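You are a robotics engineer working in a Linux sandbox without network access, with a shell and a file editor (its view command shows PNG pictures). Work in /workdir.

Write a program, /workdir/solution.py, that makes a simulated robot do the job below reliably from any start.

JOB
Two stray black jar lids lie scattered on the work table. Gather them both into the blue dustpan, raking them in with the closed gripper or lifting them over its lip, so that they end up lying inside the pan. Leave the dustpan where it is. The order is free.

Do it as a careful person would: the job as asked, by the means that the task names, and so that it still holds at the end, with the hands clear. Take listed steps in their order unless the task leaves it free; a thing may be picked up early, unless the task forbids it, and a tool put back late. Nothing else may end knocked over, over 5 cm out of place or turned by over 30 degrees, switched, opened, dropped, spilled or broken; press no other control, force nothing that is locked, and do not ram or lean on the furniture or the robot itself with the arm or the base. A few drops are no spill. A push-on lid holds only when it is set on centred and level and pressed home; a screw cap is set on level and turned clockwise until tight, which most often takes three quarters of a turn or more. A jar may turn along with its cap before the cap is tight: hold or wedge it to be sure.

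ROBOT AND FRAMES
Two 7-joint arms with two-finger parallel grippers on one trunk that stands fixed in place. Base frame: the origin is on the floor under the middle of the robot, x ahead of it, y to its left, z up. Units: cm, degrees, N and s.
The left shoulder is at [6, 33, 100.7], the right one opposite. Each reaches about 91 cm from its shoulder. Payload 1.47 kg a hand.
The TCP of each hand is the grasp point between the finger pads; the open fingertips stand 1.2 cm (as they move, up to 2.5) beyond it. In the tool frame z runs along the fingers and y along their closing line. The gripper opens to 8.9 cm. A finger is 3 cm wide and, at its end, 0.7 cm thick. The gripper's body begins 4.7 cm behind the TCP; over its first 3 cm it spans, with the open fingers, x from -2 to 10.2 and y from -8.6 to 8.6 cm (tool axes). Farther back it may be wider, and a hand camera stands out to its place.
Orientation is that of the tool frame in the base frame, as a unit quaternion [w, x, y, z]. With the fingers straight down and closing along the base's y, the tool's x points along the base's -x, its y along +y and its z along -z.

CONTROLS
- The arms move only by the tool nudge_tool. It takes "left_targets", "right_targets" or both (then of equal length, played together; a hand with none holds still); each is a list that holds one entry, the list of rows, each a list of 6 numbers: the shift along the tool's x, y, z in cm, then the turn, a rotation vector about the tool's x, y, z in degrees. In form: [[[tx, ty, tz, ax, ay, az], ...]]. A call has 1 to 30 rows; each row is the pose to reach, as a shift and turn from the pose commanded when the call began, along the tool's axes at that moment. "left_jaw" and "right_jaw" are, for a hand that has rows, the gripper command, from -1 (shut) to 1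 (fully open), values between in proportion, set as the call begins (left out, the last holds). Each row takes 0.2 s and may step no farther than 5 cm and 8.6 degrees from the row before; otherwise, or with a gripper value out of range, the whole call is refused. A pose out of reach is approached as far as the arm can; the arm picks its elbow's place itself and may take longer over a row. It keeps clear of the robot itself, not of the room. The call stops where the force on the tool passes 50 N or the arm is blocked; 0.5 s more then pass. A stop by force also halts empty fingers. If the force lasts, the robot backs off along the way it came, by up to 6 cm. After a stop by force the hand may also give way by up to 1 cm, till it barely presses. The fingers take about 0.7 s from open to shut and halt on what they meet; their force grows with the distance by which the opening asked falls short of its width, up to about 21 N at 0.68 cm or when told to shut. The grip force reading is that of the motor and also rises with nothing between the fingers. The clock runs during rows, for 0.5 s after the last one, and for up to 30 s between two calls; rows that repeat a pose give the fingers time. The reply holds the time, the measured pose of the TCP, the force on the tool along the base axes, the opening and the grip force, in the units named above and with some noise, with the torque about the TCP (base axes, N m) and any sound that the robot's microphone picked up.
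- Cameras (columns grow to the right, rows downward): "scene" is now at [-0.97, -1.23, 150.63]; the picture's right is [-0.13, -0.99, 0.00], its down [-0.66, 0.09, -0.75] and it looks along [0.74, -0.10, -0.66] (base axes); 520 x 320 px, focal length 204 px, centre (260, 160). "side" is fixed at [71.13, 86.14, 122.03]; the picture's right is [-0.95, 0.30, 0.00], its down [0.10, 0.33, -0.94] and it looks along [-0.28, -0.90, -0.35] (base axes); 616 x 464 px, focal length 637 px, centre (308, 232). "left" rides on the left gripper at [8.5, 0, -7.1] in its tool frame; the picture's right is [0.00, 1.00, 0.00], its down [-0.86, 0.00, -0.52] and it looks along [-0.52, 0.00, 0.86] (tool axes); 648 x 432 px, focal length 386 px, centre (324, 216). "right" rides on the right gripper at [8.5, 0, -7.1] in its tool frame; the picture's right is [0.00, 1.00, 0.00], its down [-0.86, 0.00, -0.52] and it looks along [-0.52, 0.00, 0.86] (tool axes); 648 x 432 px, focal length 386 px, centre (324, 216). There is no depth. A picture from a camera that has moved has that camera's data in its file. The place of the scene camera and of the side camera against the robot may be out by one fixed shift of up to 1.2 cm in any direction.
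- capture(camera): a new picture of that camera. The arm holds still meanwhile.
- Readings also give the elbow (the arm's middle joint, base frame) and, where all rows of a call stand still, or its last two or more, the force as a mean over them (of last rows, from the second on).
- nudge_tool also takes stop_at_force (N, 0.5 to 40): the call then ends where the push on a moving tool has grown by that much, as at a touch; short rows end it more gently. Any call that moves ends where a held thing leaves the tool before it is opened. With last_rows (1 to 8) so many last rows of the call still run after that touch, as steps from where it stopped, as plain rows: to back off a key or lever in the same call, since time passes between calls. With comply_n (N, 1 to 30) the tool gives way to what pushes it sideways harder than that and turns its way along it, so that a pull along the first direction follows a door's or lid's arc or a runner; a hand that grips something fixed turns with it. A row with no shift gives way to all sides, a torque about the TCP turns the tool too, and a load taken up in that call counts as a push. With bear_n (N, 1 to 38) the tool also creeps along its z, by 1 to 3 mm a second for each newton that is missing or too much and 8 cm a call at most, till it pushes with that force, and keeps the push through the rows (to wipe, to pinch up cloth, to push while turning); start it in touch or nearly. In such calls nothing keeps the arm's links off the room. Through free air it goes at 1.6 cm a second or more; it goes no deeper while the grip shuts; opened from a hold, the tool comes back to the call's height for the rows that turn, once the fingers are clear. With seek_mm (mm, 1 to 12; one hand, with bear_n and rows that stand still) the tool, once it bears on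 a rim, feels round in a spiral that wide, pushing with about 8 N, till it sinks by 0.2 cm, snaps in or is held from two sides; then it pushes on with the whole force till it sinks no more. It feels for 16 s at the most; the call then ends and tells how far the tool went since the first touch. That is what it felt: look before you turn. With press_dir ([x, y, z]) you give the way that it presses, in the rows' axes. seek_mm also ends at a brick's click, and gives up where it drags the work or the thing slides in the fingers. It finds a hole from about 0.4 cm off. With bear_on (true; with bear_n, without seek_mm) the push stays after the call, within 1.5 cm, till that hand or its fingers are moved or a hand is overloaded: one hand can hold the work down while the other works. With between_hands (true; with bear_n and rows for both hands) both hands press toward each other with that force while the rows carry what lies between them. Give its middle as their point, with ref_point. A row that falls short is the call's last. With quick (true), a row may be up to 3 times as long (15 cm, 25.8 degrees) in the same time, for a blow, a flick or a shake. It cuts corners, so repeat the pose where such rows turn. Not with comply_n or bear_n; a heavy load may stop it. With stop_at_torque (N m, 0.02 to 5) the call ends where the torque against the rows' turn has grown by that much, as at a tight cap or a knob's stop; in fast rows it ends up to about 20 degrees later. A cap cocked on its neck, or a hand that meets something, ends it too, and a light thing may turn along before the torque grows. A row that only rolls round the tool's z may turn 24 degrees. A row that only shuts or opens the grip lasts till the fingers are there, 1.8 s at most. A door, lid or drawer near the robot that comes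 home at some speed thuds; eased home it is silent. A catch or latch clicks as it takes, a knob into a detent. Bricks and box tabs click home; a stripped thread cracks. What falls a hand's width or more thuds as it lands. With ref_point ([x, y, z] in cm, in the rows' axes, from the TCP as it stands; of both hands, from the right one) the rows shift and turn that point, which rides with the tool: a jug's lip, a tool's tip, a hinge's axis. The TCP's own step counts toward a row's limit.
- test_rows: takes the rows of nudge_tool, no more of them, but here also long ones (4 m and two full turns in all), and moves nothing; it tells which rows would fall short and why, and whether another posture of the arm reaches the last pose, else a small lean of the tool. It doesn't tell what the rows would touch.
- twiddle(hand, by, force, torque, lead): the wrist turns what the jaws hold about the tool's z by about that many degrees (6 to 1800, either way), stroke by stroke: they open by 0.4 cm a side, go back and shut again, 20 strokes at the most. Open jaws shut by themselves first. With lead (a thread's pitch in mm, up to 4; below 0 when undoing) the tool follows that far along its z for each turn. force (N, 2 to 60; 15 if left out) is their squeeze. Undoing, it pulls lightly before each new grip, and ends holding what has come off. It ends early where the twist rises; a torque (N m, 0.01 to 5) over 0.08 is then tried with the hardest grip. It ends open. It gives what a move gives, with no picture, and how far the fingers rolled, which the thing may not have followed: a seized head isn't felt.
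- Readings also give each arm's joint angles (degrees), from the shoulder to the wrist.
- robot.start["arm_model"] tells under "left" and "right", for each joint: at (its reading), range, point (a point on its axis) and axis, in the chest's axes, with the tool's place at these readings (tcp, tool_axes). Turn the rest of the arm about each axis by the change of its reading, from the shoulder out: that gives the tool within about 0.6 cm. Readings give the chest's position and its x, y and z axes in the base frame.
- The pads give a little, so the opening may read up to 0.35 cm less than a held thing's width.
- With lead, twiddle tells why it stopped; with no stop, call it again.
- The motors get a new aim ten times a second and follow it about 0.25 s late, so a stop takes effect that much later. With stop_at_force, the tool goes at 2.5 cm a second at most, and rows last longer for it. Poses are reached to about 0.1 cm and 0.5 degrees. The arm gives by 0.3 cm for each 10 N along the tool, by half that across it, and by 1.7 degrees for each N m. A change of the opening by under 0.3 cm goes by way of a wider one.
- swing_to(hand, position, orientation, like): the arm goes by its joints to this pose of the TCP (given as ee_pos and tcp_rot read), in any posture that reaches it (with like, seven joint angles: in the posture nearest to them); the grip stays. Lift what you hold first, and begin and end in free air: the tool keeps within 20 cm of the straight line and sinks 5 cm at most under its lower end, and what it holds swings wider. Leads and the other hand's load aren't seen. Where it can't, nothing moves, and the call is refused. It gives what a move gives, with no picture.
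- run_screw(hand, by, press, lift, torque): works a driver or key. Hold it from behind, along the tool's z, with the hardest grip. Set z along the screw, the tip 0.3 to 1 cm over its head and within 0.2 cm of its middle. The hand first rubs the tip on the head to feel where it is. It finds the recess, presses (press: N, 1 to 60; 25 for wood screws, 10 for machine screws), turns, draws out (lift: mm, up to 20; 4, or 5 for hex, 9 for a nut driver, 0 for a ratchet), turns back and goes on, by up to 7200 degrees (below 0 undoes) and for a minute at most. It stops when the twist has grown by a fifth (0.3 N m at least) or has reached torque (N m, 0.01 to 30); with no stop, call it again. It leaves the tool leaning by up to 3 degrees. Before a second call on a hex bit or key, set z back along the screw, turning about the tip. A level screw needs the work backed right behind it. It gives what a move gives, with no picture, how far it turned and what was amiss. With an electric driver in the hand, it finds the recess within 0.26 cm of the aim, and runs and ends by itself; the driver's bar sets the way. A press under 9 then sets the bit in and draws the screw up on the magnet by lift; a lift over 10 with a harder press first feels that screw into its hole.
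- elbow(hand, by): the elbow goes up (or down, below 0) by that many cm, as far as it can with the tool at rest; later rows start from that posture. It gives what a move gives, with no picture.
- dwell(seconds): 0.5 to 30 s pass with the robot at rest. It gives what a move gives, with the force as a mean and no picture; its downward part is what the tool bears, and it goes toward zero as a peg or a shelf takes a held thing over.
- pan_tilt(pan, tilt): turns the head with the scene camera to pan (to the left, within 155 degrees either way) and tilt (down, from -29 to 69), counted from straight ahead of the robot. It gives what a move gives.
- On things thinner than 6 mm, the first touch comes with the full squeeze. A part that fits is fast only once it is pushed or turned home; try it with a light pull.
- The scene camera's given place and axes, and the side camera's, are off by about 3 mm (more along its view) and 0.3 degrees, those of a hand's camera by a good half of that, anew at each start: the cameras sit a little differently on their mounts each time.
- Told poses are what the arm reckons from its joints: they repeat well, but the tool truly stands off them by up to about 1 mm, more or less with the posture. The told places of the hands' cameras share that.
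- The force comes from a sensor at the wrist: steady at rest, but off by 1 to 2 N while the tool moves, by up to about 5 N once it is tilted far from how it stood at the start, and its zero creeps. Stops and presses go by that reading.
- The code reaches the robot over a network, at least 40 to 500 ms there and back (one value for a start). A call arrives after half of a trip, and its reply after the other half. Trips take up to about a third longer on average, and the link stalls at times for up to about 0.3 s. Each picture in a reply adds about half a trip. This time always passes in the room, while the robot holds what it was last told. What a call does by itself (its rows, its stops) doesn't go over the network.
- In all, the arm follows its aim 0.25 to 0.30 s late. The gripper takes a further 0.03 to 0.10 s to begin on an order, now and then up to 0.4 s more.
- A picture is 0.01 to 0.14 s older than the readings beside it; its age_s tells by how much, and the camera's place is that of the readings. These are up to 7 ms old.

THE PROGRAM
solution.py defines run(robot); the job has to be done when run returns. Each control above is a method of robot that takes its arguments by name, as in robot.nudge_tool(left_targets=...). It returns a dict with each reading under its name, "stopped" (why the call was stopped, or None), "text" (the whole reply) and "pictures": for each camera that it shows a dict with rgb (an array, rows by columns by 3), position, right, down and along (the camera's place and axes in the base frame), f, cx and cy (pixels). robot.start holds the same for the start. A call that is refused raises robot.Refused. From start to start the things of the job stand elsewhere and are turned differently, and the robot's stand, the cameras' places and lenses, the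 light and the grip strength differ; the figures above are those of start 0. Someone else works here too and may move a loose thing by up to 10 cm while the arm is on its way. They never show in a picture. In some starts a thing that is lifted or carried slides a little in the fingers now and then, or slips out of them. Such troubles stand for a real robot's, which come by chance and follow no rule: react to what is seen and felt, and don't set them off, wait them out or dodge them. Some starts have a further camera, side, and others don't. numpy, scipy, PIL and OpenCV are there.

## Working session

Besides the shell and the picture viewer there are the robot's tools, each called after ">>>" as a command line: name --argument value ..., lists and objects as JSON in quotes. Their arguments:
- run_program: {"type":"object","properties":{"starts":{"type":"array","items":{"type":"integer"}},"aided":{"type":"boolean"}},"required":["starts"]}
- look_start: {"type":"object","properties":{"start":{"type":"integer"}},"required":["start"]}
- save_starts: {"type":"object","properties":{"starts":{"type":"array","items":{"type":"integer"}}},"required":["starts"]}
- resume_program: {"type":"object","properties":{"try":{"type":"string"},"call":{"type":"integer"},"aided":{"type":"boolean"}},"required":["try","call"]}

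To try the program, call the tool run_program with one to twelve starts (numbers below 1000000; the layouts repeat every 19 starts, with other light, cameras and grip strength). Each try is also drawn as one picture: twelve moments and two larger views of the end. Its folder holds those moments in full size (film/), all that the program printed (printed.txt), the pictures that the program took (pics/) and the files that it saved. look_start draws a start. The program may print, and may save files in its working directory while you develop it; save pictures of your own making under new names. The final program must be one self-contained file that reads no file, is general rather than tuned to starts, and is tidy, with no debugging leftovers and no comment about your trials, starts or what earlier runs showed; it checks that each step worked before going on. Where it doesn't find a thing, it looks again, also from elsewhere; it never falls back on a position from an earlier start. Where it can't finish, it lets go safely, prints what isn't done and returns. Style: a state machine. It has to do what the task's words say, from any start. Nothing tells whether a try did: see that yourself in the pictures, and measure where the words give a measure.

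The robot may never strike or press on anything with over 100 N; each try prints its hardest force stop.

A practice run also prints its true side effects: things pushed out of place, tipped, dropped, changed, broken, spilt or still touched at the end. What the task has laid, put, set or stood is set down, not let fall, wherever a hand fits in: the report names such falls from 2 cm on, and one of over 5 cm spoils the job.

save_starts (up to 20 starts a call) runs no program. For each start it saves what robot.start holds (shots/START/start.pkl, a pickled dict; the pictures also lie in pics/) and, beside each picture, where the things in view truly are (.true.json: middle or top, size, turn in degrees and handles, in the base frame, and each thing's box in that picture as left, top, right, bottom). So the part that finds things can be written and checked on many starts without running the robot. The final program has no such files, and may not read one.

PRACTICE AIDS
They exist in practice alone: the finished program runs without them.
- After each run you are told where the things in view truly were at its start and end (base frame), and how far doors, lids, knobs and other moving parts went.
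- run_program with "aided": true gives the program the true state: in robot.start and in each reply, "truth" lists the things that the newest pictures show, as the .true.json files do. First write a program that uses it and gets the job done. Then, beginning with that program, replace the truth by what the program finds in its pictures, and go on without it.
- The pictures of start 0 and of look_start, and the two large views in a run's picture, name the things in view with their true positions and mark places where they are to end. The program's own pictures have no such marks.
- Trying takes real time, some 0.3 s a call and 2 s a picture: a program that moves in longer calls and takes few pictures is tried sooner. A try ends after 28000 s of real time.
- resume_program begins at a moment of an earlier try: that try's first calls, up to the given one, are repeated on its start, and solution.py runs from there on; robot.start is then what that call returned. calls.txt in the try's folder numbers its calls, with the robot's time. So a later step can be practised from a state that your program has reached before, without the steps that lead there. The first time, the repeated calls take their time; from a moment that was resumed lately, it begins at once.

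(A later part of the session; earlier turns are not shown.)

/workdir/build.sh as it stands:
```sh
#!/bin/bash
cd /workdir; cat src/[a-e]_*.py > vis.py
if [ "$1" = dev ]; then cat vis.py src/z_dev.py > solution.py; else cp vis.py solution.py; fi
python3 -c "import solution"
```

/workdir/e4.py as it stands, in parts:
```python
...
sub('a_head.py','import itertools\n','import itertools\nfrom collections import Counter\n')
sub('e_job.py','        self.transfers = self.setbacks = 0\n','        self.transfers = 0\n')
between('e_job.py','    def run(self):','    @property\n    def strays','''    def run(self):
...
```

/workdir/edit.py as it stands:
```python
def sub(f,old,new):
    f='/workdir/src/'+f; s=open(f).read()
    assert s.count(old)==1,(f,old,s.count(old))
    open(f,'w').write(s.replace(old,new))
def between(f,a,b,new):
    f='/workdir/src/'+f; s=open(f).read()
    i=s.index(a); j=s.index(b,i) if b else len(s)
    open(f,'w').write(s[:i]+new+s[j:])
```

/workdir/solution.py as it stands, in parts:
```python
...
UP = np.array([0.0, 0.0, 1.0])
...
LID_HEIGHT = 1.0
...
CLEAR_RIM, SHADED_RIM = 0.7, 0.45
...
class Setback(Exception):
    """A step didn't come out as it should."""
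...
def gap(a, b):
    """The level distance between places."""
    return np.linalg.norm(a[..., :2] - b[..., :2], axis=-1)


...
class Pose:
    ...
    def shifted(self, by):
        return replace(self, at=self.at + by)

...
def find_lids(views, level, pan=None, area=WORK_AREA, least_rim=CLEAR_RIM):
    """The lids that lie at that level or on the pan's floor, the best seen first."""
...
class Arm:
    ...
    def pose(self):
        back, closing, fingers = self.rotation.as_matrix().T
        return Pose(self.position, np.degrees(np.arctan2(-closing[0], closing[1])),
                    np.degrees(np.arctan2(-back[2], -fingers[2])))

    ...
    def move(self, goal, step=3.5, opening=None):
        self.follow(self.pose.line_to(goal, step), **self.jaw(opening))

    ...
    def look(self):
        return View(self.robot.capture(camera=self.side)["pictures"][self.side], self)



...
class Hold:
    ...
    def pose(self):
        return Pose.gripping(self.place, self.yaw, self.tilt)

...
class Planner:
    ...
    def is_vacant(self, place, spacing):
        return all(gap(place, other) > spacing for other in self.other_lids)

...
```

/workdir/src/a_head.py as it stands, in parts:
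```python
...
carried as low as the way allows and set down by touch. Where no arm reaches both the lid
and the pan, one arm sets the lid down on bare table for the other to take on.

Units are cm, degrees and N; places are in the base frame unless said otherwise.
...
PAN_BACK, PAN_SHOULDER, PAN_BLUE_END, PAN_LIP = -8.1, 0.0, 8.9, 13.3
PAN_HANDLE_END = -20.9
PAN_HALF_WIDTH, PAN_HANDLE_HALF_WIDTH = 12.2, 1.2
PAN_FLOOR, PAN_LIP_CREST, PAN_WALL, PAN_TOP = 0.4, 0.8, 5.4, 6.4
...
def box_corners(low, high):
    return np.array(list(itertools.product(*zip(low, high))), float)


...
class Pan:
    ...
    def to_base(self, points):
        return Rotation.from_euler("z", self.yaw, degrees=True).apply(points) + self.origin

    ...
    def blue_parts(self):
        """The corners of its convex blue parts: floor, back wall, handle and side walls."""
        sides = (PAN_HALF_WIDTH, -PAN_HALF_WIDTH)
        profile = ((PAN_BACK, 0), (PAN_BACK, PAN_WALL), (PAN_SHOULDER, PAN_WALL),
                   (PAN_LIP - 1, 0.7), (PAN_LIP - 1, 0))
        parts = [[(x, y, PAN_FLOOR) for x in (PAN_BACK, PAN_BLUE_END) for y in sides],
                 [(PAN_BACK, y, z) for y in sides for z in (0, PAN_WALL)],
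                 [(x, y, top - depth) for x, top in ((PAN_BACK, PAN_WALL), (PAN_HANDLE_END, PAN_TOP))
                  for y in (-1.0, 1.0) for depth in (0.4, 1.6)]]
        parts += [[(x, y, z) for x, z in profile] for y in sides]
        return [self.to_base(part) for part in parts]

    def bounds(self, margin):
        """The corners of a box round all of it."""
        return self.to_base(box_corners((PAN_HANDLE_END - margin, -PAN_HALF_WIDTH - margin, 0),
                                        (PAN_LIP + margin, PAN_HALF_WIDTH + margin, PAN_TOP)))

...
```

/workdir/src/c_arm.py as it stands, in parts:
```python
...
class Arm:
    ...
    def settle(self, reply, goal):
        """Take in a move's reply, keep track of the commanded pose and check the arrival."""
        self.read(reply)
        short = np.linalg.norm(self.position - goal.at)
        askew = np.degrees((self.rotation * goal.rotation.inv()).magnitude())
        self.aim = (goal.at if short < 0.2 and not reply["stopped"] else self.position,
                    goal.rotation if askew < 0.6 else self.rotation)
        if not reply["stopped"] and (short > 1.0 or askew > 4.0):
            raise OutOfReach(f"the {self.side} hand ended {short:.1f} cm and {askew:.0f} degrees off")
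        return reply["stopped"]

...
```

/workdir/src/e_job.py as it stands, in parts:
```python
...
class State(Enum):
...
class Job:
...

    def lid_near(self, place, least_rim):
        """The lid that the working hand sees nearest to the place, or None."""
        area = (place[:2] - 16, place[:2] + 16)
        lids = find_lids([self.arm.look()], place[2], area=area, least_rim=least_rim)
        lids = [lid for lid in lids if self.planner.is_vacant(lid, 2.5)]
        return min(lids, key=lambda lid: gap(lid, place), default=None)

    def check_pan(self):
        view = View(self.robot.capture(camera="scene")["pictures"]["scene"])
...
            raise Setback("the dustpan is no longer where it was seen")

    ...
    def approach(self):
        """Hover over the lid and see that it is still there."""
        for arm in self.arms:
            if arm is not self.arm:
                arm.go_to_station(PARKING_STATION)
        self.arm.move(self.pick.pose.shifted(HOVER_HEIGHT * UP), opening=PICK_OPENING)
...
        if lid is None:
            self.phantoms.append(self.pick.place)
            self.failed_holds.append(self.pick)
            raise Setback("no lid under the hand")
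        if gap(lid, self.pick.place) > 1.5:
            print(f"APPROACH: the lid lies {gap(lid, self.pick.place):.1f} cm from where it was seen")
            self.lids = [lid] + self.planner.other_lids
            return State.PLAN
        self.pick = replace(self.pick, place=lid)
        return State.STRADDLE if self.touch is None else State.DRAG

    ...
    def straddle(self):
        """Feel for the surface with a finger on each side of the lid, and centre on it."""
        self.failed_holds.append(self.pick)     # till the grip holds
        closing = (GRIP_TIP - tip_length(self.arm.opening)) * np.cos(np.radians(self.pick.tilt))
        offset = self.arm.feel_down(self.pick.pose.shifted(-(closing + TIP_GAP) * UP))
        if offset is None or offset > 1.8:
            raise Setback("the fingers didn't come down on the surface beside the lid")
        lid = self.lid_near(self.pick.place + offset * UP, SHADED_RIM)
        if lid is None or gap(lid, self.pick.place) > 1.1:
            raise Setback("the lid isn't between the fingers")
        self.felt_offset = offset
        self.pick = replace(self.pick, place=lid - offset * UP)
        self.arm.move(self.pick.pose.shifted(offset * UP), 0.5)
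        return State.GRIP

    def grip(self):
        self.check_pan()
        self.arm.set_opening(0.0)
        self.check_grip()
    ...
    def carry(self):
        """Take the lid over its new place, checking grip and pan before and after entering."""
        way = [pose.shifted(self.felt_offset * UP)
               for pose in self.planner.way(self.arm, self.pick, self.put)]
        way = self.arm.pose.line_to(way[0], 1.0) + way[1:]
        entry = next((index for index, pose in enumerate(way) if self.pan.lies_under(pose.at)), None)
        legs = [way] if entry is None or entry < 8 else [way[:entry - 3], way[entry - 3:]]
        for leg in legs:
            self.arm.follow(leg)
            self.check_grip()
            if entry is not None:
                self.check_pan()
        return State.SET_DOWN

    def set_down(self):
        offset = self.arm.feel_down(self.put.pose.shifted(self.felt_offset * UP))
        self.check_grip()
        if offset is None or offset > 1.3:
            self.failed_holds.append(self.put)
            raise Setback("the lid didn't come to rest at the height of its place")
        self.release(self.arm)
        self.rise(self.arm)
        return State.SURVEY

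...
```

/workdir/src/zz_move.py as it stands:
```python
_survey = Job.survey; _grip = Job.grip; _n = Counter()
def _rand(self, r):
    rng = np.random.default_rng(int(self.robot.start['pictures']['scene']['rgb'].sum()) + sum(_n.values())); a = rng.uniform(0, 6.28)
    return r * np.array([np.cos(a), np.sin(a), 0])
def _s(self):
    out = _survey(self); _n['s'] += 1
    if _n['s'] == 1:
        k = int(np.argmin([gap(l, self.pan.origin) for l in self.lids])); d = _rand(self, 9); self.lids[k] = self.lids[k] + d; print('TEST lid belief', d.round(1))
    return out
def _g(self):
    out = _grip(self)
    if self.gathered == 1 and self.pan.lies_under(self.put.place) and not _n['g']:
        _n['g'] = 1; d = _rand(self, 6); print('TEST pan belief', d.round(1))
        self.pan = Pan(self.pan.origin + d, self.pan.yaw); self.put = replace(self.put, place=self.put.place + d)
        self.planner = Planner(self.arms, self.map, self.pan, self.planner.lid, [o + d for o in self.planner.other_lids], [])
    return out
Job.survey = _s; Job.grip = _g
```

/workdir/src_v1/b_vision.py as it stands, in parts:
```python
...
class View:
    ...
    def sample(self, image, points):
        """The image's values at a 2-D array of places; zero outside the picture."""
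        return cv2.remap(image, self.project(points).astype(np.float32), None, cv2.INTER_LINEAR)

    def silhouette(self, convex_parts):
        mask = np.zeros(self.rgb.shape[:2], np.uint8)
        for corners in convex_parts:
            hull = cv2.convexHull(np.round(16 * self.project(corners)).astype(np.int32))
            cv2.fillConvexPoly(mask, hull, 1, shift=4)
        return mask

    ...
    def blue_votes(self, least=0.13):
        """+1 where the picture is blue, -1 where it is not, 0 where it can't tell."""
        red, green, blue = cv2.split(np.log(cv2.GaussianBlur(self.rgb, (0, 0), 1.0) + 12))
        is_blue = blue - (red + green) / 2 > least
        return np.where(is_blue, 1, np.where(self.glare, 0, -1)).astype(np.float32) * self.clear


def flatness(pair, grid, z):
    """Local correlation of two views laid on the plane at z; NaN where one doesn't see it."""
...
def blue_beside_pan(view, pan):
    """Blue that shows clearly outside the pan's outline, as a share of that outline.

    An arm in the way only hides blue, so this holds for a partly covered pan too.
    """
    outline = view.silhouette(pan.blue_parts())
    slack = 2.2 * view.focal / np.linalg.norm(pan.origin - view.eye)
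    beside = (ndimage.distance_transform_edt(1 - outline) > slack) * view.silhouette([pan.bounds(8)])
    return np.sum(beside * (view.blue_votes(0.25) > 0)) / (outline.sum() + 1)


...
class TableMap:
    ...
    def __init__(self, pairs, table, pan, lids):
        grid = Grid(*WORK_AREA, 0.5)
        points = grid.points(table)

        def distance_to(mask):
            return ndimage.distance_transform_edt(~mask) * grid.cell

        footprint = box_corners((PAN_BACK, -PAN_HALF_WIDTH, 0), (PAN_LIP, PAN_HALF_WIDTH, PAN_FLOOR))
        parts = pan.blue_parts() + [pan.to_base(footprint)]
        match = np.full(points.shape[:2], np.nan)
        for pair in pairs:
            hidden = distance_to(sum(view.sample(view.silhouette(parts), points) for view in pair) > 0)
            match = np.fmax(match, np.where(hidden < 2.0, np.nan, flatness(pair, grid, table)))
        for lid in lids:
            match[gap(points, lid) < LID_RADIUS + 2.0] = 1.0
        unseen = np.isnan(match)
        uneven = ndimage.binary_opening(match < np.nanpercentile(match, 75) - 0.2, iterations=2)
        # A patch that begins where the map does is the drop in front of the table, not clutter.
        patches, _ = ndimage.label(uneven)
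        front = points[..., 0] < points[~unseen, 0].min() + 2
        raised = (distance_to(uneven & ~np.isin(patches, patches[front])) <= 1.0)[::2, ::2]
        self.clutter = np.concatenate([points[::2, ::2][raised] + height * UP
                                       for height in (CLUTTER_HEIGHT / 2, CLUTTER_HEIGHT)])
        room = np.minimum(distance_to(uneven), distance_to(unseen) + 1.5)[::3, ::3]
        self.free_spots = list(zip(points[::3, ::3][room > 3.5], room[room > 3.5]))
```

View /workdir/pics/a.png

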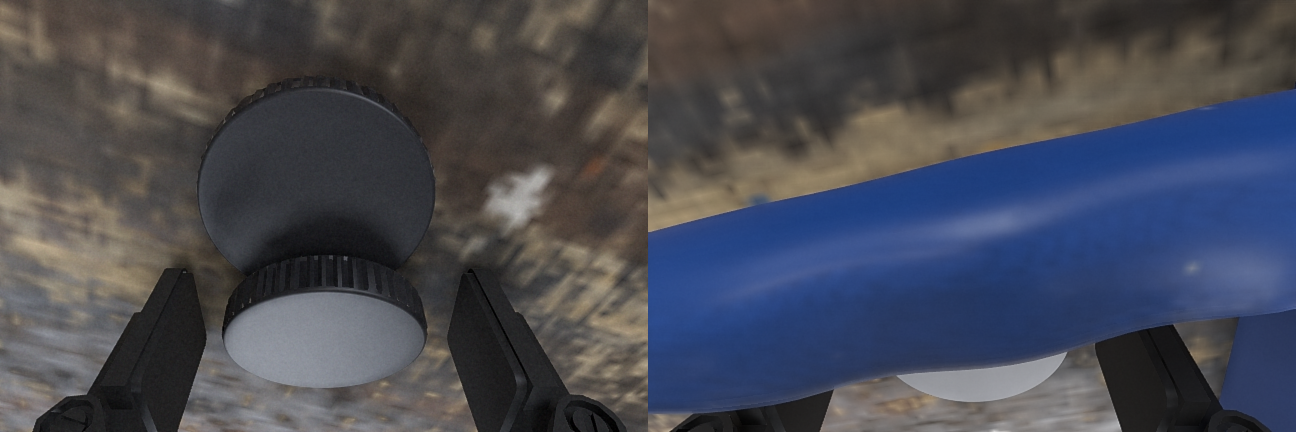

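```bash
cd /workdir && cat > e5.py <<'E'
from edit import *
between('e_job.py','    def lid_near','    def check_pan','''    def lids_near(self, place, least_rim):
        """The lids that the working hand sees, nearest first, but for the known other ones."""
        area = (place[:2] - 20, place[:2] + 20)
        lids = find_lids([self.arm.look()], place[2], area=area, least_rim=least_rim)
        return sorted((lid for lid in lids if self.planner.is_vacant(lid, 2.5)),
                      key=lambda lid: gap(lid, place))

''')
between('e_job.py','        lid = self.lid_near(self.pick.place, CLEAR_RIM)','        return State.STRADDLE if','''        seen = self.lids_near(self.pick.place, CLEAR_RIM)
        if not seen:
            self.phantoms.append(self.pick.place)
            self.failed_holds.append(self.pick)
            raise Setback("no lid under the hand")
        if len(seen) > 1 or gap(seen[0], self.pick.place) > 1.5:
            print("APPROACH: a lid is no longer where it was seen")
            self.lids = seen + self.planner.other_lids
            return State.PLAN
        self.pick = replace(self.pick, place=seen[0])
''')
between('e_job.py','        lid = self.lid_near(self.pick.place + offset','        self.arm.move(self.pick.pose.shifted(offset','''        self.felt_offset = offset
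        # From down here the pan can hide the lid; the grip then tells whether it is there.
        seen = self.lids_near(self.pick.place + offset * UP, SHADED_RIM)
        if seen:
            if gap(seen[0], self.pick.place) > 1.1:
                raise Setback("the lid isn't between the fingers")
            self.pick = replace(self.pick, place=seen[0] - offset * UP)
''')
sub('e_job.py','offset > 1.3:','offset > 0.7 * LID_HEIGHT:')
E
python3 e5.py && ./build.sh dev && cat src/zz_move.py >> solution.py && python3 -c "import solution" && awk 'length>100{print FILENAME": "FNR": "length}' src/[a-e]_*.py
```

```text
src/a_head.py: 168: 101
src/b_vision.py: 146: 101
src/b_vision.py: 255: 101
src/b_vision.py: 259: 103
src/c_arm.py: 82: 102
src/e_job.py: 216: 101
```

>>> run_program --starts '[57,82,67,80]' --aided true

```text
start 57: the program ran to its end; ended at 188 s after 107 calls; force stops 0; side effects: none; picture: runs/011_start57/film.png
truly, at the start (base frame, cm): jar lid middle [57.0, -7.0, 82.5], turned -90.0 degrees; dustpan top [58.0, 29.5, 82.5], turned -86.0 degrees; jar lid middle [68.0, -13.0, 82.5], turned -90.0 degrees; dustpan middle [57.7, 33.3, 85.2], turned -86.0 degrees
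truly, at the end (base frame, cm): jar lid middle [53.4, 28.2, 82.9], turned -58.0 degrees; dustpan top [58.0, 29.5, 82.5], turned -86.0 degrees; jar lid middle [62.6, 28.9, 82.9], turned -52.0 degrees; dustpan middle [57.7, 33.3, 85.2], turned -86.0 degrees; pigment jar middle [80.1, -10.2, 84.3], turned -35.0 degrees; pigment jar middle [81.0, -18.7, 84.3], turned 85.0 degrees; pigment jar middle [84.4, -14.0, 84.3], turned -70.0 degrees; pigment jar middle [84.8, -22.9, 84.3], turned 170.0 degrees; pigment jar middle [85.2, -7.9, 84.3], turned -170.0 degrees
truly, parts that move: lid drawer slides from 0 (shut) to 360 (open) mm: 0 at the start, 0 to 0 on the way, 0 at the end
TEST lid belief [-1.1 -8.9  0. ]
SET_DOWN: the lid didn't come to rest at the height of its place
TEST pan belief [-5.8  1.7  0. ]
CARRY: the dustpan is no longer where it was seen
Done: both lids lie in the dustpan.

start 82: the program ran to its end; ended at 176 s after 107 calls; force stops 0; side effects: none; picture: runs/011_start82/film.png
truly, at the start (base frame, cm): jar lid middle [57.0, -12.0, 82.5], turned -90.0 degrees; dustpan top [58.4, 25.1, 82.5], turned 87.0 degrees; jar lid middle [68.0, -18.0, 82.5], turned -90.0 degrees; dustpan middle [58.2, 21.3, 85.2], turned 87.0 degrees; pigment jar middle [80.1, -15.2, 84.3], turned -35.0 degrees; pigment jar middle [81.0, -23.7, 84.3], turned 85.0 degrees
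truly, at the end (base frame, cm): jar lid middle [53.9, 27.3, 82.9], turned -52.0 degrees; dustpan top [58.3, 26.5, 82.5], turned 91.0 degrees; jar lid middle [63.2, 27.5, 82.9], turned -49.0 degrees; dustpan middle [58.4, 22.7, 85.2], turned 91.0 degrees; pigment jar middle [80.1, -15.2, 84.3], turned -35.0 degrees; pigment jar middle [81.0, -23.7, 84.3], turned 85.0 degrees; pigment jar middle [84.4, -19.0, 84.3], turned -70.0 degrees; pigment jar middle [85.2, -12.9, 84.3], turned -170.0 degrees
truly, parts that move: lid drawer slides from 0 (shut) to 360 (open) mm: 0 at the start, 0 to 0 on the way, 0 at the end
TEST lid belief [-0.4 -9.   0. ]
SET_DOWN: the lid didn't come to rest at the height of its place
TEST pan belief [2.7 5.4 0. ]
CARRY: the dustpan is no longer where it was seen
Done: both lids lie in the dustpan.

start 67: the program ran to its end; ended at 124 s after 72 calls; force stops 0; side effects: none; picture: runs/011_start67/film.png
truly, at the start (base frame, cm): jar lid middle [57.0, -12.0, 82.5], turned -90.0 degrees; dustpan top [62.0, 20.0, 82.5], turned -90.0 degrees; jar lid middle [68.0, -18.0, 82.5], turned -90.0 degrees; dustpan middle [62.0, 23.8, 85.2], turned -90.0 degrees
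truly, at the end (base frame, cm): jar lid middle [66.6, 18.8, 82.9], turned -62.0 degrees; dustpan top [62.0, 20.0, 82.5], turned -90.0 degrees; jar lid middle [57.5, 18.2, 82.9], turned -59.0 degrees; dustpan middle [62.0, 23.8, 85.2], turned -90.0 degrees; pigment jar middle [80.1, -15.2, 84.3], turned -35.0 degrees; pigment jar middle [81.0, -23.7, 84.3], turned 85.0 degrees; pigment jar middle [84.4, -19.0, 84.3], turned -70.0 degrees; pigment jar middle [85.2, -12.9, 84.3], turned -170.0 degrees
truly, parts that move: lid drawer slides from 0 (shut) to 360 (open) mm: 0 at the start, 0 to 0 on the way, 0 at the end
TEST lid belief [-0.5 -9.   0. ]
TEST pan belief [ 5.1 -3.2  0. ]
CARRY: the dustpan is no longer where it was seen
Done: both lids lie in the dustpan.

start 80: the program ran to its end; ended at 206 s after 104 calls; force stops 0; side effects: none; picture: runs/011_start80/film.png
truly, at the start (base frame, cm): jar lid middle [67.0, -12.0, 82.5], turned -90.0 degrees; dustpan top [70.3, 21.3, 82.5], turned 91.0 degrees; jar lid middle [78.0, -18.0, 82.5], turned -90.0 degrees; dustpan middle [70.4, 17.5, 85.2], turned 91.0 degrees
truly, at the end (base frame, cm): jar lid middle [74.7, 22.2, 82.9], turned -60.0 degrees; dustpan top [70.3, 21.3, 82.5], turned 91.0 degrees; jar lid middle [65.6, 21.1, 82.9], turned -83.0 degrees; dustpan middle [70.4, 17.5, 85.2], turned 91.0 degrees
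truly, parts that move: lid drawer slides from 0 (shut) to 360 (open) mm: 0 at the start, 0 to 0 on the way, 0 at the end
TEST lid belief [-1.7  8.8  0. ]
APPROACH: a lid is no longer where it was seen
CARRY: stopped in row 10 (left hand): the held thing left the tool; the commanded pose is now the measured one
TEST pan belief [ 2.3 -5.6  0. ]
CARRY: the dustpan is no longer where it was seen
Done: both lids lie in the dustpan.
```

```bash
cd /workdir && cat > e6.py <<'E'
from edit import *
sub('a_head.py','''and the pan, one arm sets the lid down on bare table for the other to take on.
''','''and the pan, one arm sets the lid down on bare table for the other to take on. A lid that
lies where the open fingers don't fit is first dragged clear with the shut ones.
''')
sub('a_head.py','''        parts = [[(x, y, PAN_FLOOR)''','''        handle = ((PAN_BACK, PAN_WALL), (PAN_HANDLE_END, PAN_TOP))
        parts = [[(x, y, PAN_FLOOR)''')
sub('a_head.py','''                 [(x, y, top - depth) for x, top in ((PAN_BACK, PAN_WALL), (PAN_HANDLE_END, PAN_TOP))
                  for y in (-1.0, 1.0) for depth in (0.4, 1.6)]]''','''                 [(x, y, top - depth) for x, top in handle for y in (-1, 1) for depth in (0.4, 1.6)]]'''.replace('top','z').replace('depth','drop'))
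sub('b_vision.py','''    beside = (ndimage.distance_transform_edt(1 - outline) > slack) * view.silhouette([pan.bounds(8)])
    return np.sum(beside * (view.blue_votes(0.25) > 0)) / (outline.sum() + 1)''','''    outside = ndimage.distance_transform_edt(1 - outline) > slack
    around = view.silhouette([pan.bounds(8)]) > 0
    return np.sum(around & outside & (view.blue_votes(0.25) > 0)) / (outline.sum() + 1)''')
sub('b_vision.py','''        footprint = box_corners((PAN_BACK, -PAN_HALF_WIDTH, 0), (PAN_LIP, PAN_HALF_WIDTH, PAN_FLOOR))
        parts = pan.blue_parts() + [pan.to_base(footprint)]''','''        base = box_corners((PAN_BACK, -PAN_HALF_WIDTH, 0), (PAN_LIP, PAN_HALF_WIDTH, PAN_FLOOR))
        parts = pan.blue_parts() + [pan.to_base(base)]'''.replace('base =','sole =').replace('(base)','(sole)'))
sub('b_vision.py','''            hidden = distance_to(sum(view.sample(view.silhouette(parts), points) for view in pair) > 0)
            match = np.fmax(match, np.where(hidden < 2.0, np.nan, flatness(pair, grid, table)))''','''            covered = sum(view.sample(view.silhouette(parts), points) for view in pair) > 0
            hidden = distance_to(covered) < 2.0
            match = np.fmax(match, np.where(hidden, np.nan, flatness(pair, grid, table)))''')
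sub('c_arm.py','f"the {self.side} hand ended {short:.1f} cm and {askew:.0f} degrees off"','f"the {self.side} hand is {short:.1f} cm and {askew:.0f} degrees off"')
sub('e_job.py','next((index for index, pose in enumerate(way)','next((row for row, pose in enumerate(way)')
E
python3 e6.py && ./build.sh && awk 'length>100{print FILENAME": "FNR": "length}' solution.py; python3 -m pyflakes solution.py 2>&1 | head; grep -nE 'truth|open\(|pickle|TEST|Spy' solution.py; wc -l solution.py; grep -n '#' solution.py | cut -c1-120; sed -n '/^class Job/,$p' solution.py | sed -n '1,62p;128,215p'
```

```text
python3.13: No module named pyflakes
1096 solution.py
30:# The polar raster on which a lid's rim is sought, and the share of the rim that has to show.
36:# The dustpan in its own frame: origin under the middle of its floor, x toward the lip.
46:TIP_GAP = 0.12          # between the gripping fingertips and what the lid lies on
50:CLUTTER_HEIGHT = 5.0    # taken for whatever isn't bare table
53:SLIGHT_TILTS = (0, 5, 10, 15)   # leans of the fingers, for more reach
56:# A dragged lid lags, so the fingertips must not start too near its leading edge:
57:# how far behind its middle they bear, and how long the stroke may then be.
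60:# Where the hands look from: ahead of the chest, out to each side, and above it.
66:MAX_SETBACKS = 6        # of one state, in a row
77:# ---------------------------------------------------------------- shapes
212:# ---------------------------------------------------------------- vision
416:    # Only the part that shows the flat face whichever way up the lid lies is judged.
477:        # A patch that begins where the map does is the drop in front of the table, not clutter.
487:# ---------------------------------------------------------------- arms
620:# ---------------------------------------------------------------- planning
805:        # The arm cuts corners: rise a pose early, sink a pose late, and both on a slope.
837:# ---------------------------------------------------------------- the job
864:        self.phantoms = []          # places where a closer look found no lid
866:        self.felt_offset = 0.0      # the height felt at the pick less the height seen there
868:        self.trouble = None         # why the job was given up
1007:        self.failed_holds.append(self.pick)     # the next survey tells whether the lid has left
1024:        self.failed_holds.append(self.pick)     # till the grip holds
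1030:        # From down here the pan can hide the lid; the grip then tells whether it is there.
class Job:
    """The state machine. Each state is a method of its name that gives the next state."""

    def __init__(self, robot):
        self.robot = robot
        self.arms = [Arm(robot, "left"), Arm(robot, "right")]
        self.table = self.map = self.pan = None
        self.stereo_pairs = []
        self.lids = []
        self.failed_holds = []
        self.phantoms = []          # places where a closer look found no lid
        self.planner = self.arm = self.pick = self.put = self.touch = None
        self.felt_offset = 0.0      # the height felt at the pick less the height seen there
        self.transfers = 0
        self.trouble = None         # why the job was given up

    def run(self):
        state, setbacks = State.MAP_TABLE, Counter()
        while state is not State.END:
            try:
                following = getattr(self, state.name.lower())()
                setbacks[state] = 0
            except (Setback, self.robot.Refused) as setback:
                print(f"{state.name}: {setback}")
                setbacks[state] += 1
                following = State.RECOVER
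                if setbacks[state] >= MAX_SETBACKS:
                    following = self.give_up(str(setback))
            state = following
        if self.trouble is None:
            print("Done: both lids lie in the dustpan.")
        else:
            print(f"Not done: only {self.gathered} of {LID_COUNT} lids seen in the dustpan "
                  f"({self.trouble}).")

    @property
    def strays(self):
        return [lid for lid in self.lids if not self.pan.contains(lid)]

    @property
    def gathered(self):
        return len(self.lids) - len(self.strays)

    def give_up(self, reason):
        self.trouble = reason
        return State.WITHDRAW

    def look_from(self, station):
        for arm in sorted(self.arms, key=lambda arm: arm.position[2]):
            arm.go_to_station(station)
        return [arm.look() for arm in self.arms]

    def lids_near(self, place, least_rim):
        """The lids that the working hand sees, nearest first, but for the known other ones."""
        area = (place[:2] - 20, place[:2] + 20)
        lids = find_lids([self.arm.look()], place[2], area=area, least_rim=least_rim)
        return sorted((lid for lid in lids if self.planner.is_vacant(lid, 2.5)),
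                      key=lambda lid: gap(lid, place))

    def check_pan(self):
        view = View(self.robot.capture(camera="scene")["pictures"]["scene"])
        if blue_beside_pan(view, self.pan) > 0.01:
            if transfer:
                self.arm, self.touch = transfer.arm, transfer.touch
                self.pick, self.put = transfer.pick, transfer.put
                return State.APPROACH
        return self.give_up("no hand can take the lid to the pan without hitting something")

    def approach(self):
        """Hover over the lid and see that it is still there."""
        for arm in self.arms:
            if arm is not self.arm:
                arm.go_to_station(PARKING_STATION)
        self.arm.move(self.pick.pose.shifted(HOVER_HEIGHT * UP), opening=PICK_OPENING)
        seen = self.lids_near(self.pick.place, CLEAR_RIM)
        if not seen:
            self.phantoms.append(self.pick.place)
            self.failed_holds.append(self.pick)
            raise Setback("no lid under the hand")
        if len(seen) > 1 or gap(seen[0], self.pick.place) > 1.5:
            print("APPROACH: a lid is no longer where it was seen")
            self.lids = seen + self.planner.other_lids
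            return State.PLAN
        self.pick = replace(self.pick, place=seen[0])
        return State.STRADDLE if self.touch is None else State.DRAG

    def drag(self):
        """Bear on a hemmed-in lid with the shut fingertips and slide it into the open."""
        self.failed_holds.append(self.pick)     # the next survey tells whether the lid has left
        self.arm.set_opening(0.0)
        start = self.pick.pressing(self.touch)
        self.arm.move(start.shifted((HOVER_HEIGHT - LID_HEIGHT) * UP))
        self.check_pan()
        offset = self.arm.feel_down(start)
        if offset is None or offset > 1.0:
            raise Setback("the fingertips didn't come down on the lid")
        end = self.arm.pose.shifted(self.put.place - self.pick.place)
        self.arm.follow(self.arm.pose.line_to(end, 0.8), bear_n=DRAG_FORCE)
        if self.arm.position[2] < end.at[2] - LID_HEIGHT / 2:
            raise Setback("the fingertips ran off the lid")
        self.rise(self.arm)
        return State.SURVEY

    def straddle(self):
        """Feel for the surface with a finger on each side of the lid, and centre on it."""
        self.failed_holds.append(self.pick)     # till the grip holds
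        closing = (GRIP_TIP - tip_length(self.arm.opening)) * np.cos(np.radians(self.pick.tilt))
        offset = self.arm.feel_down(self.pick.pose.shifted(-(closing + TIP_GAP) * UP))
        if offset is None or offset > 1.8:
            raise Setback("the fingers didn't come down on the surface beside the lid")
        self.felt_offset = offset
        # From down here the pan can hide the lid; the grip then tells whether it is there.
        seen = self.lids_near(self.pick.place + offset * UP, SHADED_RIM)
        if seen:
            if gap(seen[0], self.pick.place) > 1.1:
                raise Setback("the lid isn't between the fingers")
            self.pick = replace(self.pick, place=seen[0] - offset * UP)
        self.arm.move(self.pick.pose.shifted(offset * UP), 0.5)
        return State.GRIP

    def grip(self):
        self.check_pan()
        self.arm.set_opening(0.0)
        self.check_grip()
        self.failed_holds.pop()
        return State.CARRY

    def carry(self):
        """Take the lid over its new place, checking grip and pan before and after entering."""
        way = [pose.shifted(self.felt_offset * UP)
               for pose in self.planner.way(self.arm, self.pick, self.put)]
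        way = self.arm.pose.line_to(way[0], 1.0) + way[1:]
        entry = next((row for row, pose in enumerate(way) if self.pan.lies_under(pose.at)), None)
        legs = [way] if entry is None or entry < 8 else [way[:entry - 3], way[entry - 3:]]
        for leg in legs:
            self.arm.follow(leg)
            self.check_grip()
            if entry is not None:
                self.check_pan()
        return State.SET_DOWN

    def set_down(self):
        offset = self.arm.feel_down(self.put.pose.shifted(self.felt_offset * UP))
        self.check_grip()
        if offset is None or offset > 0.7 * LID_HEIGHT:
            self.failed_holds.append(self.put)
            raise Setback("the lid didn't come to rest at the height of its place")
        self.release(self.arm)
        self.rise(self.arm)
        return State.SURVEY
```

>>> run_program --starts '[1900,1901,1902,1903,1904,1905,1906,1907,1908,1909]'

```text
start 1900: the program ran to its end; ended at 115 s after 69 calls; force stops 0; side effects: none; picture: runs/012_start1900/film.png
truly, at the start (base frame, cm): jar lid middle [57.0, -7.0, 82.5], turned -90.0 degrees; dustpan top [58.0, 29.5, 82.5], turned -86.0 degrees; jar lid middle [68.0, -13.0, 82.5], turned -90.0 degrees; dustpan middle [57.7, 33.3, 85.2], turned -86.0 degrees
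truly, at the end (base frame, cm): jar lid middle [53.4, 28.0, 82.9], turned -55.0 degrees; dustpan top [58.0, 29.5, 82.5], turned -86.0 degrees; jar lid middle [62.4, 28.6, 82.9], turned -56.0 degrees; dustpan middle [57.7, 33.3, 85.2], turned -86.0 degrees; pigment jar middle [80.1, -10.2, 84.3], turned -35.0 degrees; pigment jar middle [81.0, -18.7, 84.3], turned 85.0 degrees; pigment jar middle [84.4, -14.0, 84.3], turned -70.0 degrees; pigment jar middle [84.8, -22.9, 84.3], turned 170.0 degrees; pigment jar middle [85.2, -7.9, 84.3], turned -170.0 degrees
truly, parts that move: lid drawer slides from 0 (shut) to 360 (open) mm: 0 at the start, 0 to 0 on the way, 0 at the end
Done: both lids lie in the dustpan.

start 1901: the program ran to its end; ended at 134 s after 69 calls; force stops 0; side effects: none; picture: runs/012_start1901/film.png
truly, at the start (base frame, cm): jar lid middle [67.0, -12.0, 82.5], turned -90.0 degrees; dustpan top [69.1, 24.9, 82.5], turned -82.0 degrees; jar lid middle [78.0, -18.0, 82.5], turned -90.0 degrees; dustpan middle [68.6, 28.6, 85.2], turned -82.0 degrees
truly, at the end (base frame, cm): jar lid middle [73.4, 25.6, 82.9], turned -36.0 degrees; dustpan top [69.1, 24.9, 82.5], turned -82.0 degrees; jar lid middle [64.5, 23.3, 82.9], turned -55.0 degrees; dustpan middle [68.6, 28.6, 85.2], turned -82.0 degrees
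truly, parts that move: lid drawer slides from 0 (shut) to 360 (open) mm: 0 at the start, 0 to 0 on the way, 0 at the end
Done: both lids lie in the dustpan.

start 1902: the program ran to its end; ended at 82 s after 53 calls; force stops 0; side effects: none; picture: runs/012_start1902/film.png
truly, at the start (base frame, cm): jar lid middle [62.0, -17.0, 82.5], turned -90.0 degrees; dustpan top [62.7, 19.5, 82.5], turned 88.0 degrees; jar lid middle [73.0, -23.0, 82.5], turned -90.0 degrees; dustpan middle [62.6, 15.7, 85.2], turned 88.0 degrees
truly, at the end (base frame, cm): jar lid middle [67.6, 20.1, 82.9], turned -60.0 degrees; dustpan top [62.7, 19.5, 82.5], turned 88.0 degrees; jar lid middle [57.2, 19.6, 82.9], turned -88.0 degrees; dustpan middle [62.6, 15.7, 85.2], turned 88.0 degrees; pigment jar middle [85.1, -20.2, 84.3], turned -35.0 degrees
truly, parts that move: lid drawer slides from 0 (shut) to 360 (open) mm: 0 at the start, 0 to 0 on the way, 0 at the end
Done: both lids lie in the dustpan.

start 1903: the program ran to its end; ended at 105 s after 69 calls; force stops 0; side effects: none; picture: runs/012_start1903/film.png
truly, at the start (base frame, cm): jar lid middle [62.0, -12.0, 82.5], turned -90.0 degrees; dustpan top [65.7, 30.3, 82.5], turned 89.0 degrees; jar lid middle [73.0, -18.0, 82.5], turned -90.0 degrees; dustpan middle [65.7, 26.5, 85.2], turned 89.0 degrees
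truly, at the end (base frame, cm): jar lid middle [70.5, 31.2, 82.9], turned -52.0 degrees; dustpan top [65.7, 30.3, 82.5], turned 89.0 degrees; jar lid middle [61.2, 30.1, 82.9], turned -9.0 degrees; dustpan middle [65.7, 26.5, 85.2], turned 89.0 degrees; pigment jar middle [85.1, -15.2, 84.3], turned -35.0 degrees
truly, parts that move: lid drawer slides from 0 (shut) to 360 (open) mm: 0 at the start, 0 to 0 on the way, 0 at the end
Done: both lids lie in the dustpan.

start 1904: the program ran to its end; ended at 108 s after 69 calls; force stops 0; side effects: none; picture: runs/012_start1904/film.png
truly, at the start (base frame, cm): jar lid middle [67.0, -12.0, 82.5], turned -90.0 degrees; dustpan top [70.3, 21.3, 82.5], turned 91.0 degrees; jar lid middle [78.0, -18.0, 82.5], turned -90.0 degrees; dustpan middle [70.4, 17.5, 85.2], turned 91.0 degrees
truly, at the end (base frame, cm): jar lid middle [75.1, 22.2, 82.9], turned -63.0 degrees; dustpan top [70.3, 21.3, 82.5], turned 91.0 degrees; jar lid middle [65.9, 22.0, 82.9], turned -78.0 degrees; dustpan middle [70.4, 17.5, 85.2], turned 91.0 degrees
truly, parts that move: lid drawer slides from 0 (shut) to 360 (open) mm: 0 at the start, 0 to 0 on the way, 0 at the end
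Done: both lids lie in the dustpan.

start 1905: the program ran to its end; ended at 77 s after 53 calls; force stops 0; side effects: none; picture: runs/012_start1905/film.png
truly, at the start (base frame, cm): jar lid middle [62.0, -12.0, 82.5], turned -90.0 degrees; dustpan top [67.0, 20.0, 82.5], turned -90.0 degrees; jar lid middle [73.0, -18.0, 82.5], turned -90.0 degrees; dustpan middle [67.0, 23.8, 85.2], turned -90.0 degrees
truly, at the end (base frame, cm): jar lid middle [71.5, 19.0, 82.9], turned -63.0 degrees; dustpan top [67.0, 20.0, 82.5], turned -90.0 degrees; jar lid middle [62.5, 17.9, 82.9], turned -61.0 degrees; dustpan middle [67.0, 23.8, 85.2], turned -90.0 degrees; pigment jar middle [85.1, -15.2, 84.3], turned -35.0 degrees
truly, parts that move: lid drawer slides from 0 (shut) to 360 (open) mm: 0 at the start, 0 to 0 on the way, 0 at the end
Done: both lids lie in the dustpan.

start 1906: the program ran to its end; ended at 123 s after 69 calls; force stops 0; side effects: none; picture: runs/012_start1906/film.png
truly, at the start (base frame, cm): jar lid middle [57.0, -12.0, 82.5], turned -90.0 degrees; dustpan top [58.4, 25.1, 82.5], turned 87.0 degrees; jar lid middle [68.0, -18.0, 82.5], turned -90.0 degrees; dustpan middle [58.2, 21.3, 85.2], turned 87.0 degrees
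truly, at the end (base frame, cm): jar lid middle [53.8, 26.3, 82.9], turned -49.0 degrees; dustpan top [58.4, 25.1, 82.5], turned 87.0 degrees; jar lid middle [63.1, 25.9, 82.9], turned -50.0 degrees; dustpan middle [58.2, 21.3, 85.2], turned 87.0 degrees; pigment jar middle [80.1, -15.2, 84.3], turned -35.0 degrees; pigment jar middle [81.0, -23.7, 84.3], turned 85.0 degrees; pigment jar middle [84.4, -19.0, 84.3], turned -70.0 degrees; pigment jar middle [85.2, -12.9, 84.3], turned -170.0 degrees
truly, parts that move: lid drawer slides from 0 (shut) to 360 (open) mm: 0 at the start, 0 to 0 on the way, 0 at the end
Done: both lids lie in the dustpan.

start 1907: the program ran to its end; ended at 81 s after 53 calls; force stops 0; side effects: none; picture: runs/012_start1907/film.png
truly, at the start (base frame, cm): jar lid middle [62.0, -12.0, 82.5], turned -90.0 degrees; dustpan top [65.8, 21.3, 82.5], turned -84.0 degrees; jar lid middle [73.0, -18.0, 82.5], turned -90.0 degrees; dustpan middle [65.4, 25.0, 85.2], turned -84.0 degrees
truly, at the end (base frame, cm): jar lid middle [70.3, 21.7, 82.9], turned -13.0 degrees; dustpan top [65.8, 21.3, 82.5], turned -84.0 degrees; jar lid middle [61.5, 18.8, 82.9], turned -59.0 degrees; dustpan middle [65.5, 25.0, 85.2], turned -84.0 degrees; pigment jar middle [85.1, -15.2, 84.3], turned -35.0 degrees
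truly, parts that move: lid drawer slides from 0 (shut) to 360 (open) mm: 0 at the start, 0 to 0 on the way, 0 at the end
Done: both lids lie in the dustpan.

start 1908: the program ran to its end; ended at 71 s after 53 calls; force stops 0; side effects: none; picture: runs/012_start1908/film.png
truly, at the start (base frame, cm): jar lid middle [62.0, -12.0, 82.5], turned -90.0 degrees; dustpan top [67.0, 20.0, 82.5], turned -90.0 degrees; jar lid middle [73.0, -18.0, 82.5], turned -90.0 degrees; dustpan middle [67.0, 23.8, 85.2], turned -90.0 degrees
truly, at the end (base frame, cm): jar lid middle [71.6, 19.1, 82.9], turned -63.0 degrees; dustpan top [67.0, 20.0, 82.5], turned -90.0 degrees; jar lid middle [62.6, 18.3, 82.9], turned -61.0 degrees; dustpan middle [67.0, 23.8, 85.2], turned -90.0 degrees; pigment jar middle [85.1, -15.2, 84.3], turned -35.0 degrees
truly, parts that move: lid drawer slides from 0 (shut) to 360 (open) mm: 0 at the start, 0 to 0 on the way, 0 at the end
Done: both lids lie in the dustpan.

start 1909: the program ran to its end; ended at 145 s after 85 calls; force stops 0; side effects: none; picture: runs/012_start1909/film.png
truly, at the start (base frame, cm): jar lid middle [67.0, -12.0, 82.5], turned -90.0 degrees; dustpan top [70.1, 16.4, 82.5], turned 81.0 degrees; jar lid middle [78.0, -18.0, 82.5], turned -90.0 degrees; dustpan middle [69.5, 12.7, 85.2], turned 81.0 degrees
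truly, at the end (base frame, cm): jar lid middle [74.6, 17.5, 82.9], turned -18.0 degrees; dustpan top [70.1, 16.4, 82.5], turned 81.0 degrees; jar lid middle [65.8, 18.1, 82.9], turned -104.0 degrees; dustpan middle [69.5, 12.7, 85.2], turned 81.0 degrees
truly, parts that move: lid drawer slides from 0 (shut) to 360 (open) mm: 0 at the start, 0 to 0 on the way, 0 at the end
Done: both lids lie in the dustpan.
```

>>> run_program --starts '[1910,1911,1912,1913,1914,1915,1916,1917,1918]'

```text
start 1910: the program ran to its end; ended at 72 s after 53 calls; force stops 0; side effects: none; picture: runs/013_start1910/film.png
truly, at the start (base frame, cm): jar lid middle [57.0, -12.0, 82.5], turned -90.0 degrees; dustpan top [62.0, 20.0, 82.5], turned -90.0 degrees; jar lid middle [68.0, -18.0, 82.5], turned -90.0 degrees; dustpan middle [62.0, 23.8, 85.2], turned -90.0 degrees
truly, at the end (base frame, cm): jar lid middle [66.6, 19.0, 82.9], turned -62.0 degrees; dustpan top [62.0, 20.0, 82.5], turned -90.0 degrees; jar lid middle [57.8, 20.4, 82.9], turned -58.0 degrees; dustpan middle [62.0, 23.8, 85.2], turned -90.0 degrees; pigment jar middle [80.1, -15.2, 84.3], turned -35.0 degrees; pigment jar middle [81.0, -23.7, 84.3], turned 85.0 degrees; pigment jar middle [84.4, -19.0, 84.3], turned -70.0 degrees; pigment jar middle [85.2, -12.9, 84.3], turned -170.0 degrees
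truly, parts that move: lid drawer slides from 0 (shut) to 360 (open) mm: 0 at the start, 0 to 0 on the way, 0 at the end
Done: both lids lie in the dustpan.

start 1911: the program ran to its end; ended at 93 s after 53 calls; force stops 0; side effects: none; picture: runs/013_start1911/film.png
truly, at the start (base frame, cm): jar lid middle [67.0, -12.0, 82.5], turned -90.0 degrees; dustpan top [68.4, 17.8, 82.5], turned -101.0 degrees; jar lid middle [78.0, -18.0, 82.5], turned -90.0 degrees; dustpan middle [69.1, 21.5, 85.2], turned -101.0 degrees
truly, at the end (base frame, cm): jar lid middle [73.1, 16.9, 82.9], turned -55.0 degrees; dustpan top [68.4, 17.8, 82.5], turned -101.0 degrees; jar lid middle [63.8, 16.7, 82.9], turned -73.0 degrees; dustpan middle [69.1, 21.5, 85.2], turned -101.0 degrees
truly, parts that move: lid drawer slides from 0 (shut) to 360 (open) mm: 0 at the start, 0 to 0 on the way, 0 at the end
Done: both lids lie in the dustpan.

start 1912: the program ran to its end; ended at 86 s after 53 calls; force stops 0; side effects: none; picture: runs/013_start1912/film.png
truly, at the start (base frame, cm): jar lid middle [62.0, -12.0, 82.5], turned -90.0 degrees; dustpan top [67.0, 20.0, 82.5], turned -90.0 degrees; jar lid middle [73.0, -18.0, 82.5], turned -90.0 degrees
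truly, at the end (base frame, cm): jar lid middle [71.5, 18.7, 82.9], turned -63.0 degrees; dustpan top [67.0, 20.0, 82.5], turned -90.0 degrees; jar lid middle [62.1, 17.7, 82.9], turned -61.0 degrees; dustpan middle [67.0, 23.8, 85.2], turned -90.0 degrees; pigment jar middle [85.1, -15.2, 84.3], turned -35.0 degrees
truly, parts that move: lid drawer slides from 0 (shut) to 360 (open) mm: 0 at the start, 0 to 0 on the way, 0 at the end
Done: both lids lie in the dustpan.

start 1913: the program ran to its end; ended at 98 s after 67 calls; force stops 0; side effects: none; picture: runs/013_start1913/film.png
truly, at the start (base frame, cm): jar lid middle [67.0, -7.0, 82.5], turned -90.0 degrees; dustpan top [69.8, 23.1, 82.5], turned -81.0 degrees; jar lid middle [78.0, -13.0, 82.5], turned -90.0 degrees; dustpan middle [69.2, 26.8, 85.2], turned -81.0 degrees
truly, at the end (base frame, cm): jar lid middle [74.3, 23.6, 82.9], turned -41.0 degrees; dustpan top [69.8, 23.1, 82.5], turned -81.0 degrees; jar lid middle [65.6, 21.2, 82.9], turned -60.0 degrees; dustpan middle [69.2, 26.8, 85.2], turned -81.0 degrees
truly, parts that move: lid drawer slides from 0 (shut) to 360 (open) mm: 0 at the start, 0 to 0 on the way, 0 at the end
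Done: both lids lie in the dustpan.

start 1914: the program ran to its end; ended at 138 s after 83 calls; force stops 0; side effects: none; picture: runs/013_start1914/film.png
truly, at the start (base frame, cm): jar lid middle [67.0, -17.0, 82.5], turned -90.0 degrees; dustpan top [72.0, 15.0, 82.5], turned -90.0 degrees; jar lid middle [78.0, -23.0, 82.5], turned -90.0 degrees; dustpan middle [72.0, 18.8, 85.2], turned -90.0 degrees
truly, at the end (base frame, cm): jar lid middle [67.3, 15.0, 82.9], turned -28.0 degrees; dustpan top [72.0, 15.0, 82.5], turned -90.0 degrees; jar lid middle [76.5, 15.1, 82.9], turned -32.0 degrees; dustpan middle [72.0, 18.8, 85.2], turned -90.0 degrees
truly, parts that move: lid drawer slides from 0 (shut) to 360 (open) mm: 0 at the start, 0 to 0 on the way, 0 at the end
Done: both lids lie in the dustpan.

start 1915: the program ran to its end; ended at 148 s after 83 calls; force stops 0; side effects: none; picture: runs/013_start1915/film.png
truly, at the start (base frame, cm): jar lid middle [62.0, -7.0, 82.5], turned -90.0 degrees; dustpan top [67.0, 25.0, 82.5], turned -90.0 degrees; jar lid middle [73.0, -13.0, 82.5], turned -90.0 degrees; dustpan middle [67.0, 28.8, 85.2], turned -90.0 degrees
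truly, at the end (base frame, cm): jar lid middle [62.7, 23.8, 82.9], turned -57.0 degrees; dustpan top [67.0, 25.0, 82.5], turned -90.0 degrees; jar lid middle [71.5, 23.8, 82.9], turned -57.0 degrees; dustpan middle [67.0, 28.8, 85.2], turned -90.0 degrees; pigment jar middle [85.1, -10.2, 84.3], turned -35.0 degrees; pigment jar middle [86.0, -18.7, 84.3], turned 85.0 degrees
truly, parts that move: lid drawer slides from 0 (shut) to 360 (open) mm: 0 at the start, 0 to 0 on the way, 0 at the end
CARRY: stopped in row 8 (left hand): the held thing left the tool; the commanded pose is now the measured one
Done: both lids lie in the dustpan.

start 1916: the program ran to its end; ended at 101 s after 69 calls; force stops 0; side effects: none; picture: runs/013_start1916/film.png
truly, at the start (base frame, cm): jar lid middle [62.0, -7.0, 82.5], turned -90.0 degrees; dustpan top [67.0, 25.0, 82.5], turned -90.0 degrees; jar lid middle [73.0, -13.0, 82.5], turned -90.0 degrees; dustpan middle [67.0, 28.8, 85.2], turned -90.0 degrees
truly, at the end (base frame, cm): jar lid middle [62.4, 23.8, 82.9], turned -64.0 degrees; dustpan top [67.0, 25.0, 82.5], turned -90.0 degrees; jar lid middle [71.3, 24.7, 82.9], turned -20.0 degrees; dustpan middle [67.0, 28.8, 85.2], turned -90.0 degrees; pigment jar middle [85.1, -10.2, 84.3], turned -35.0 degrees; pigment jar middle [86.0, -18.7, 84.3], turned 85.0 degrees
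truly, parts that move: lid drawer slides from 0 (shut) to 360 (open) mm: 0 at the start, 0 to 0 on the way, 0 at the end
Done: both lids lie in the dustpan.

start 1917: the program ran to its end; ended at 133 s after 81 calls; force stops 0; side effects: none; picture: runs/013_start1917/film.png
truly, at the start (base frame, cm): jar lid middle [62.0, -7.0, 82.5], turned -90.0 degrees; dustpan top [67.0, 25.0, 82.5], turned -90.0 degrees; jar lid middle [73.0, -13.0, 82.5], turned -90.0 degrees; dustpan middle [67.0, 28.8, 85.2], turned -90.0 degrees
truly, at the end (base frame, cm): jar lid middle [62.7, 23.9, 82.9], turned -61.0 degrees; dustpan top [67.0, 25.0, 82.5], turned -90.0 degrees; jar lid middle [71.7, 23.8, 82.9], turned -53.0 degrees; dustpan middle [67.0, 28.8, 85.2], turned -90.0 degrees; pigment jar middle [85.1, -10.2, 84.3], turned -35.0 degrees; pigment jar middle [86.0, -18.7, 84.3], turned 85.0 degrees
truly, parts that move: lid drawer slides from 0 (shut) to 360 (open) mm: 0 at the start, 0 to 0 on the way, 0 at the end
CARRY: stopped in row 8 (left hand): the held thing left the tool; the commanded pose is now the measured one
Done: both lids lie in the dustpan.

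start 1918: the program ran to its end; ended at 126 s after 81 calls; force stops 0; side effects: none; picture: runs/013_start1918/film.png
truly, at the start (base frame, cm): jar lid middle [62.0, -12.0, 82.5], turned -90.0 degrees; dustpan top [67.0, 20.0, 82.5], turned -90.0 degrees; jar lid middle [73.0, -18.0, 82.5], turned -90.0 degrees; dustpan middle [67.0, 23.8, 85.2], turned -90.0 degrees
truly, at the end (base frame, cm): jar lid middle [71.8, 18.8, 82.9], turned -64.0 degrees; dustpan top [67.0, 20.0, 82.5], turned -90.0 degrees; jar lid middle [62.9, 18.7, 82.9], turned -180.0 degrees; dustpan middle [67.0, 23.8, 85.2], turned -90.0 degrees; pigment jar middle [85.1, -15.2, 84.3], turned -35.0 degrees
truly, parts that move: lid drawer slides from 0 (shut) to 360 (open) mm: 0 at the start, 0 to 0 on the way, 0 at the end
CARRY: stopped in row 7 (right hand): the held thing left the tool; the commanded pose is now the measured one
CARRY: stopped in row 9 (left hand): the held thing left the tool; the commanded pose is now the measured one
Done: both lids lie in the dustpan.
```

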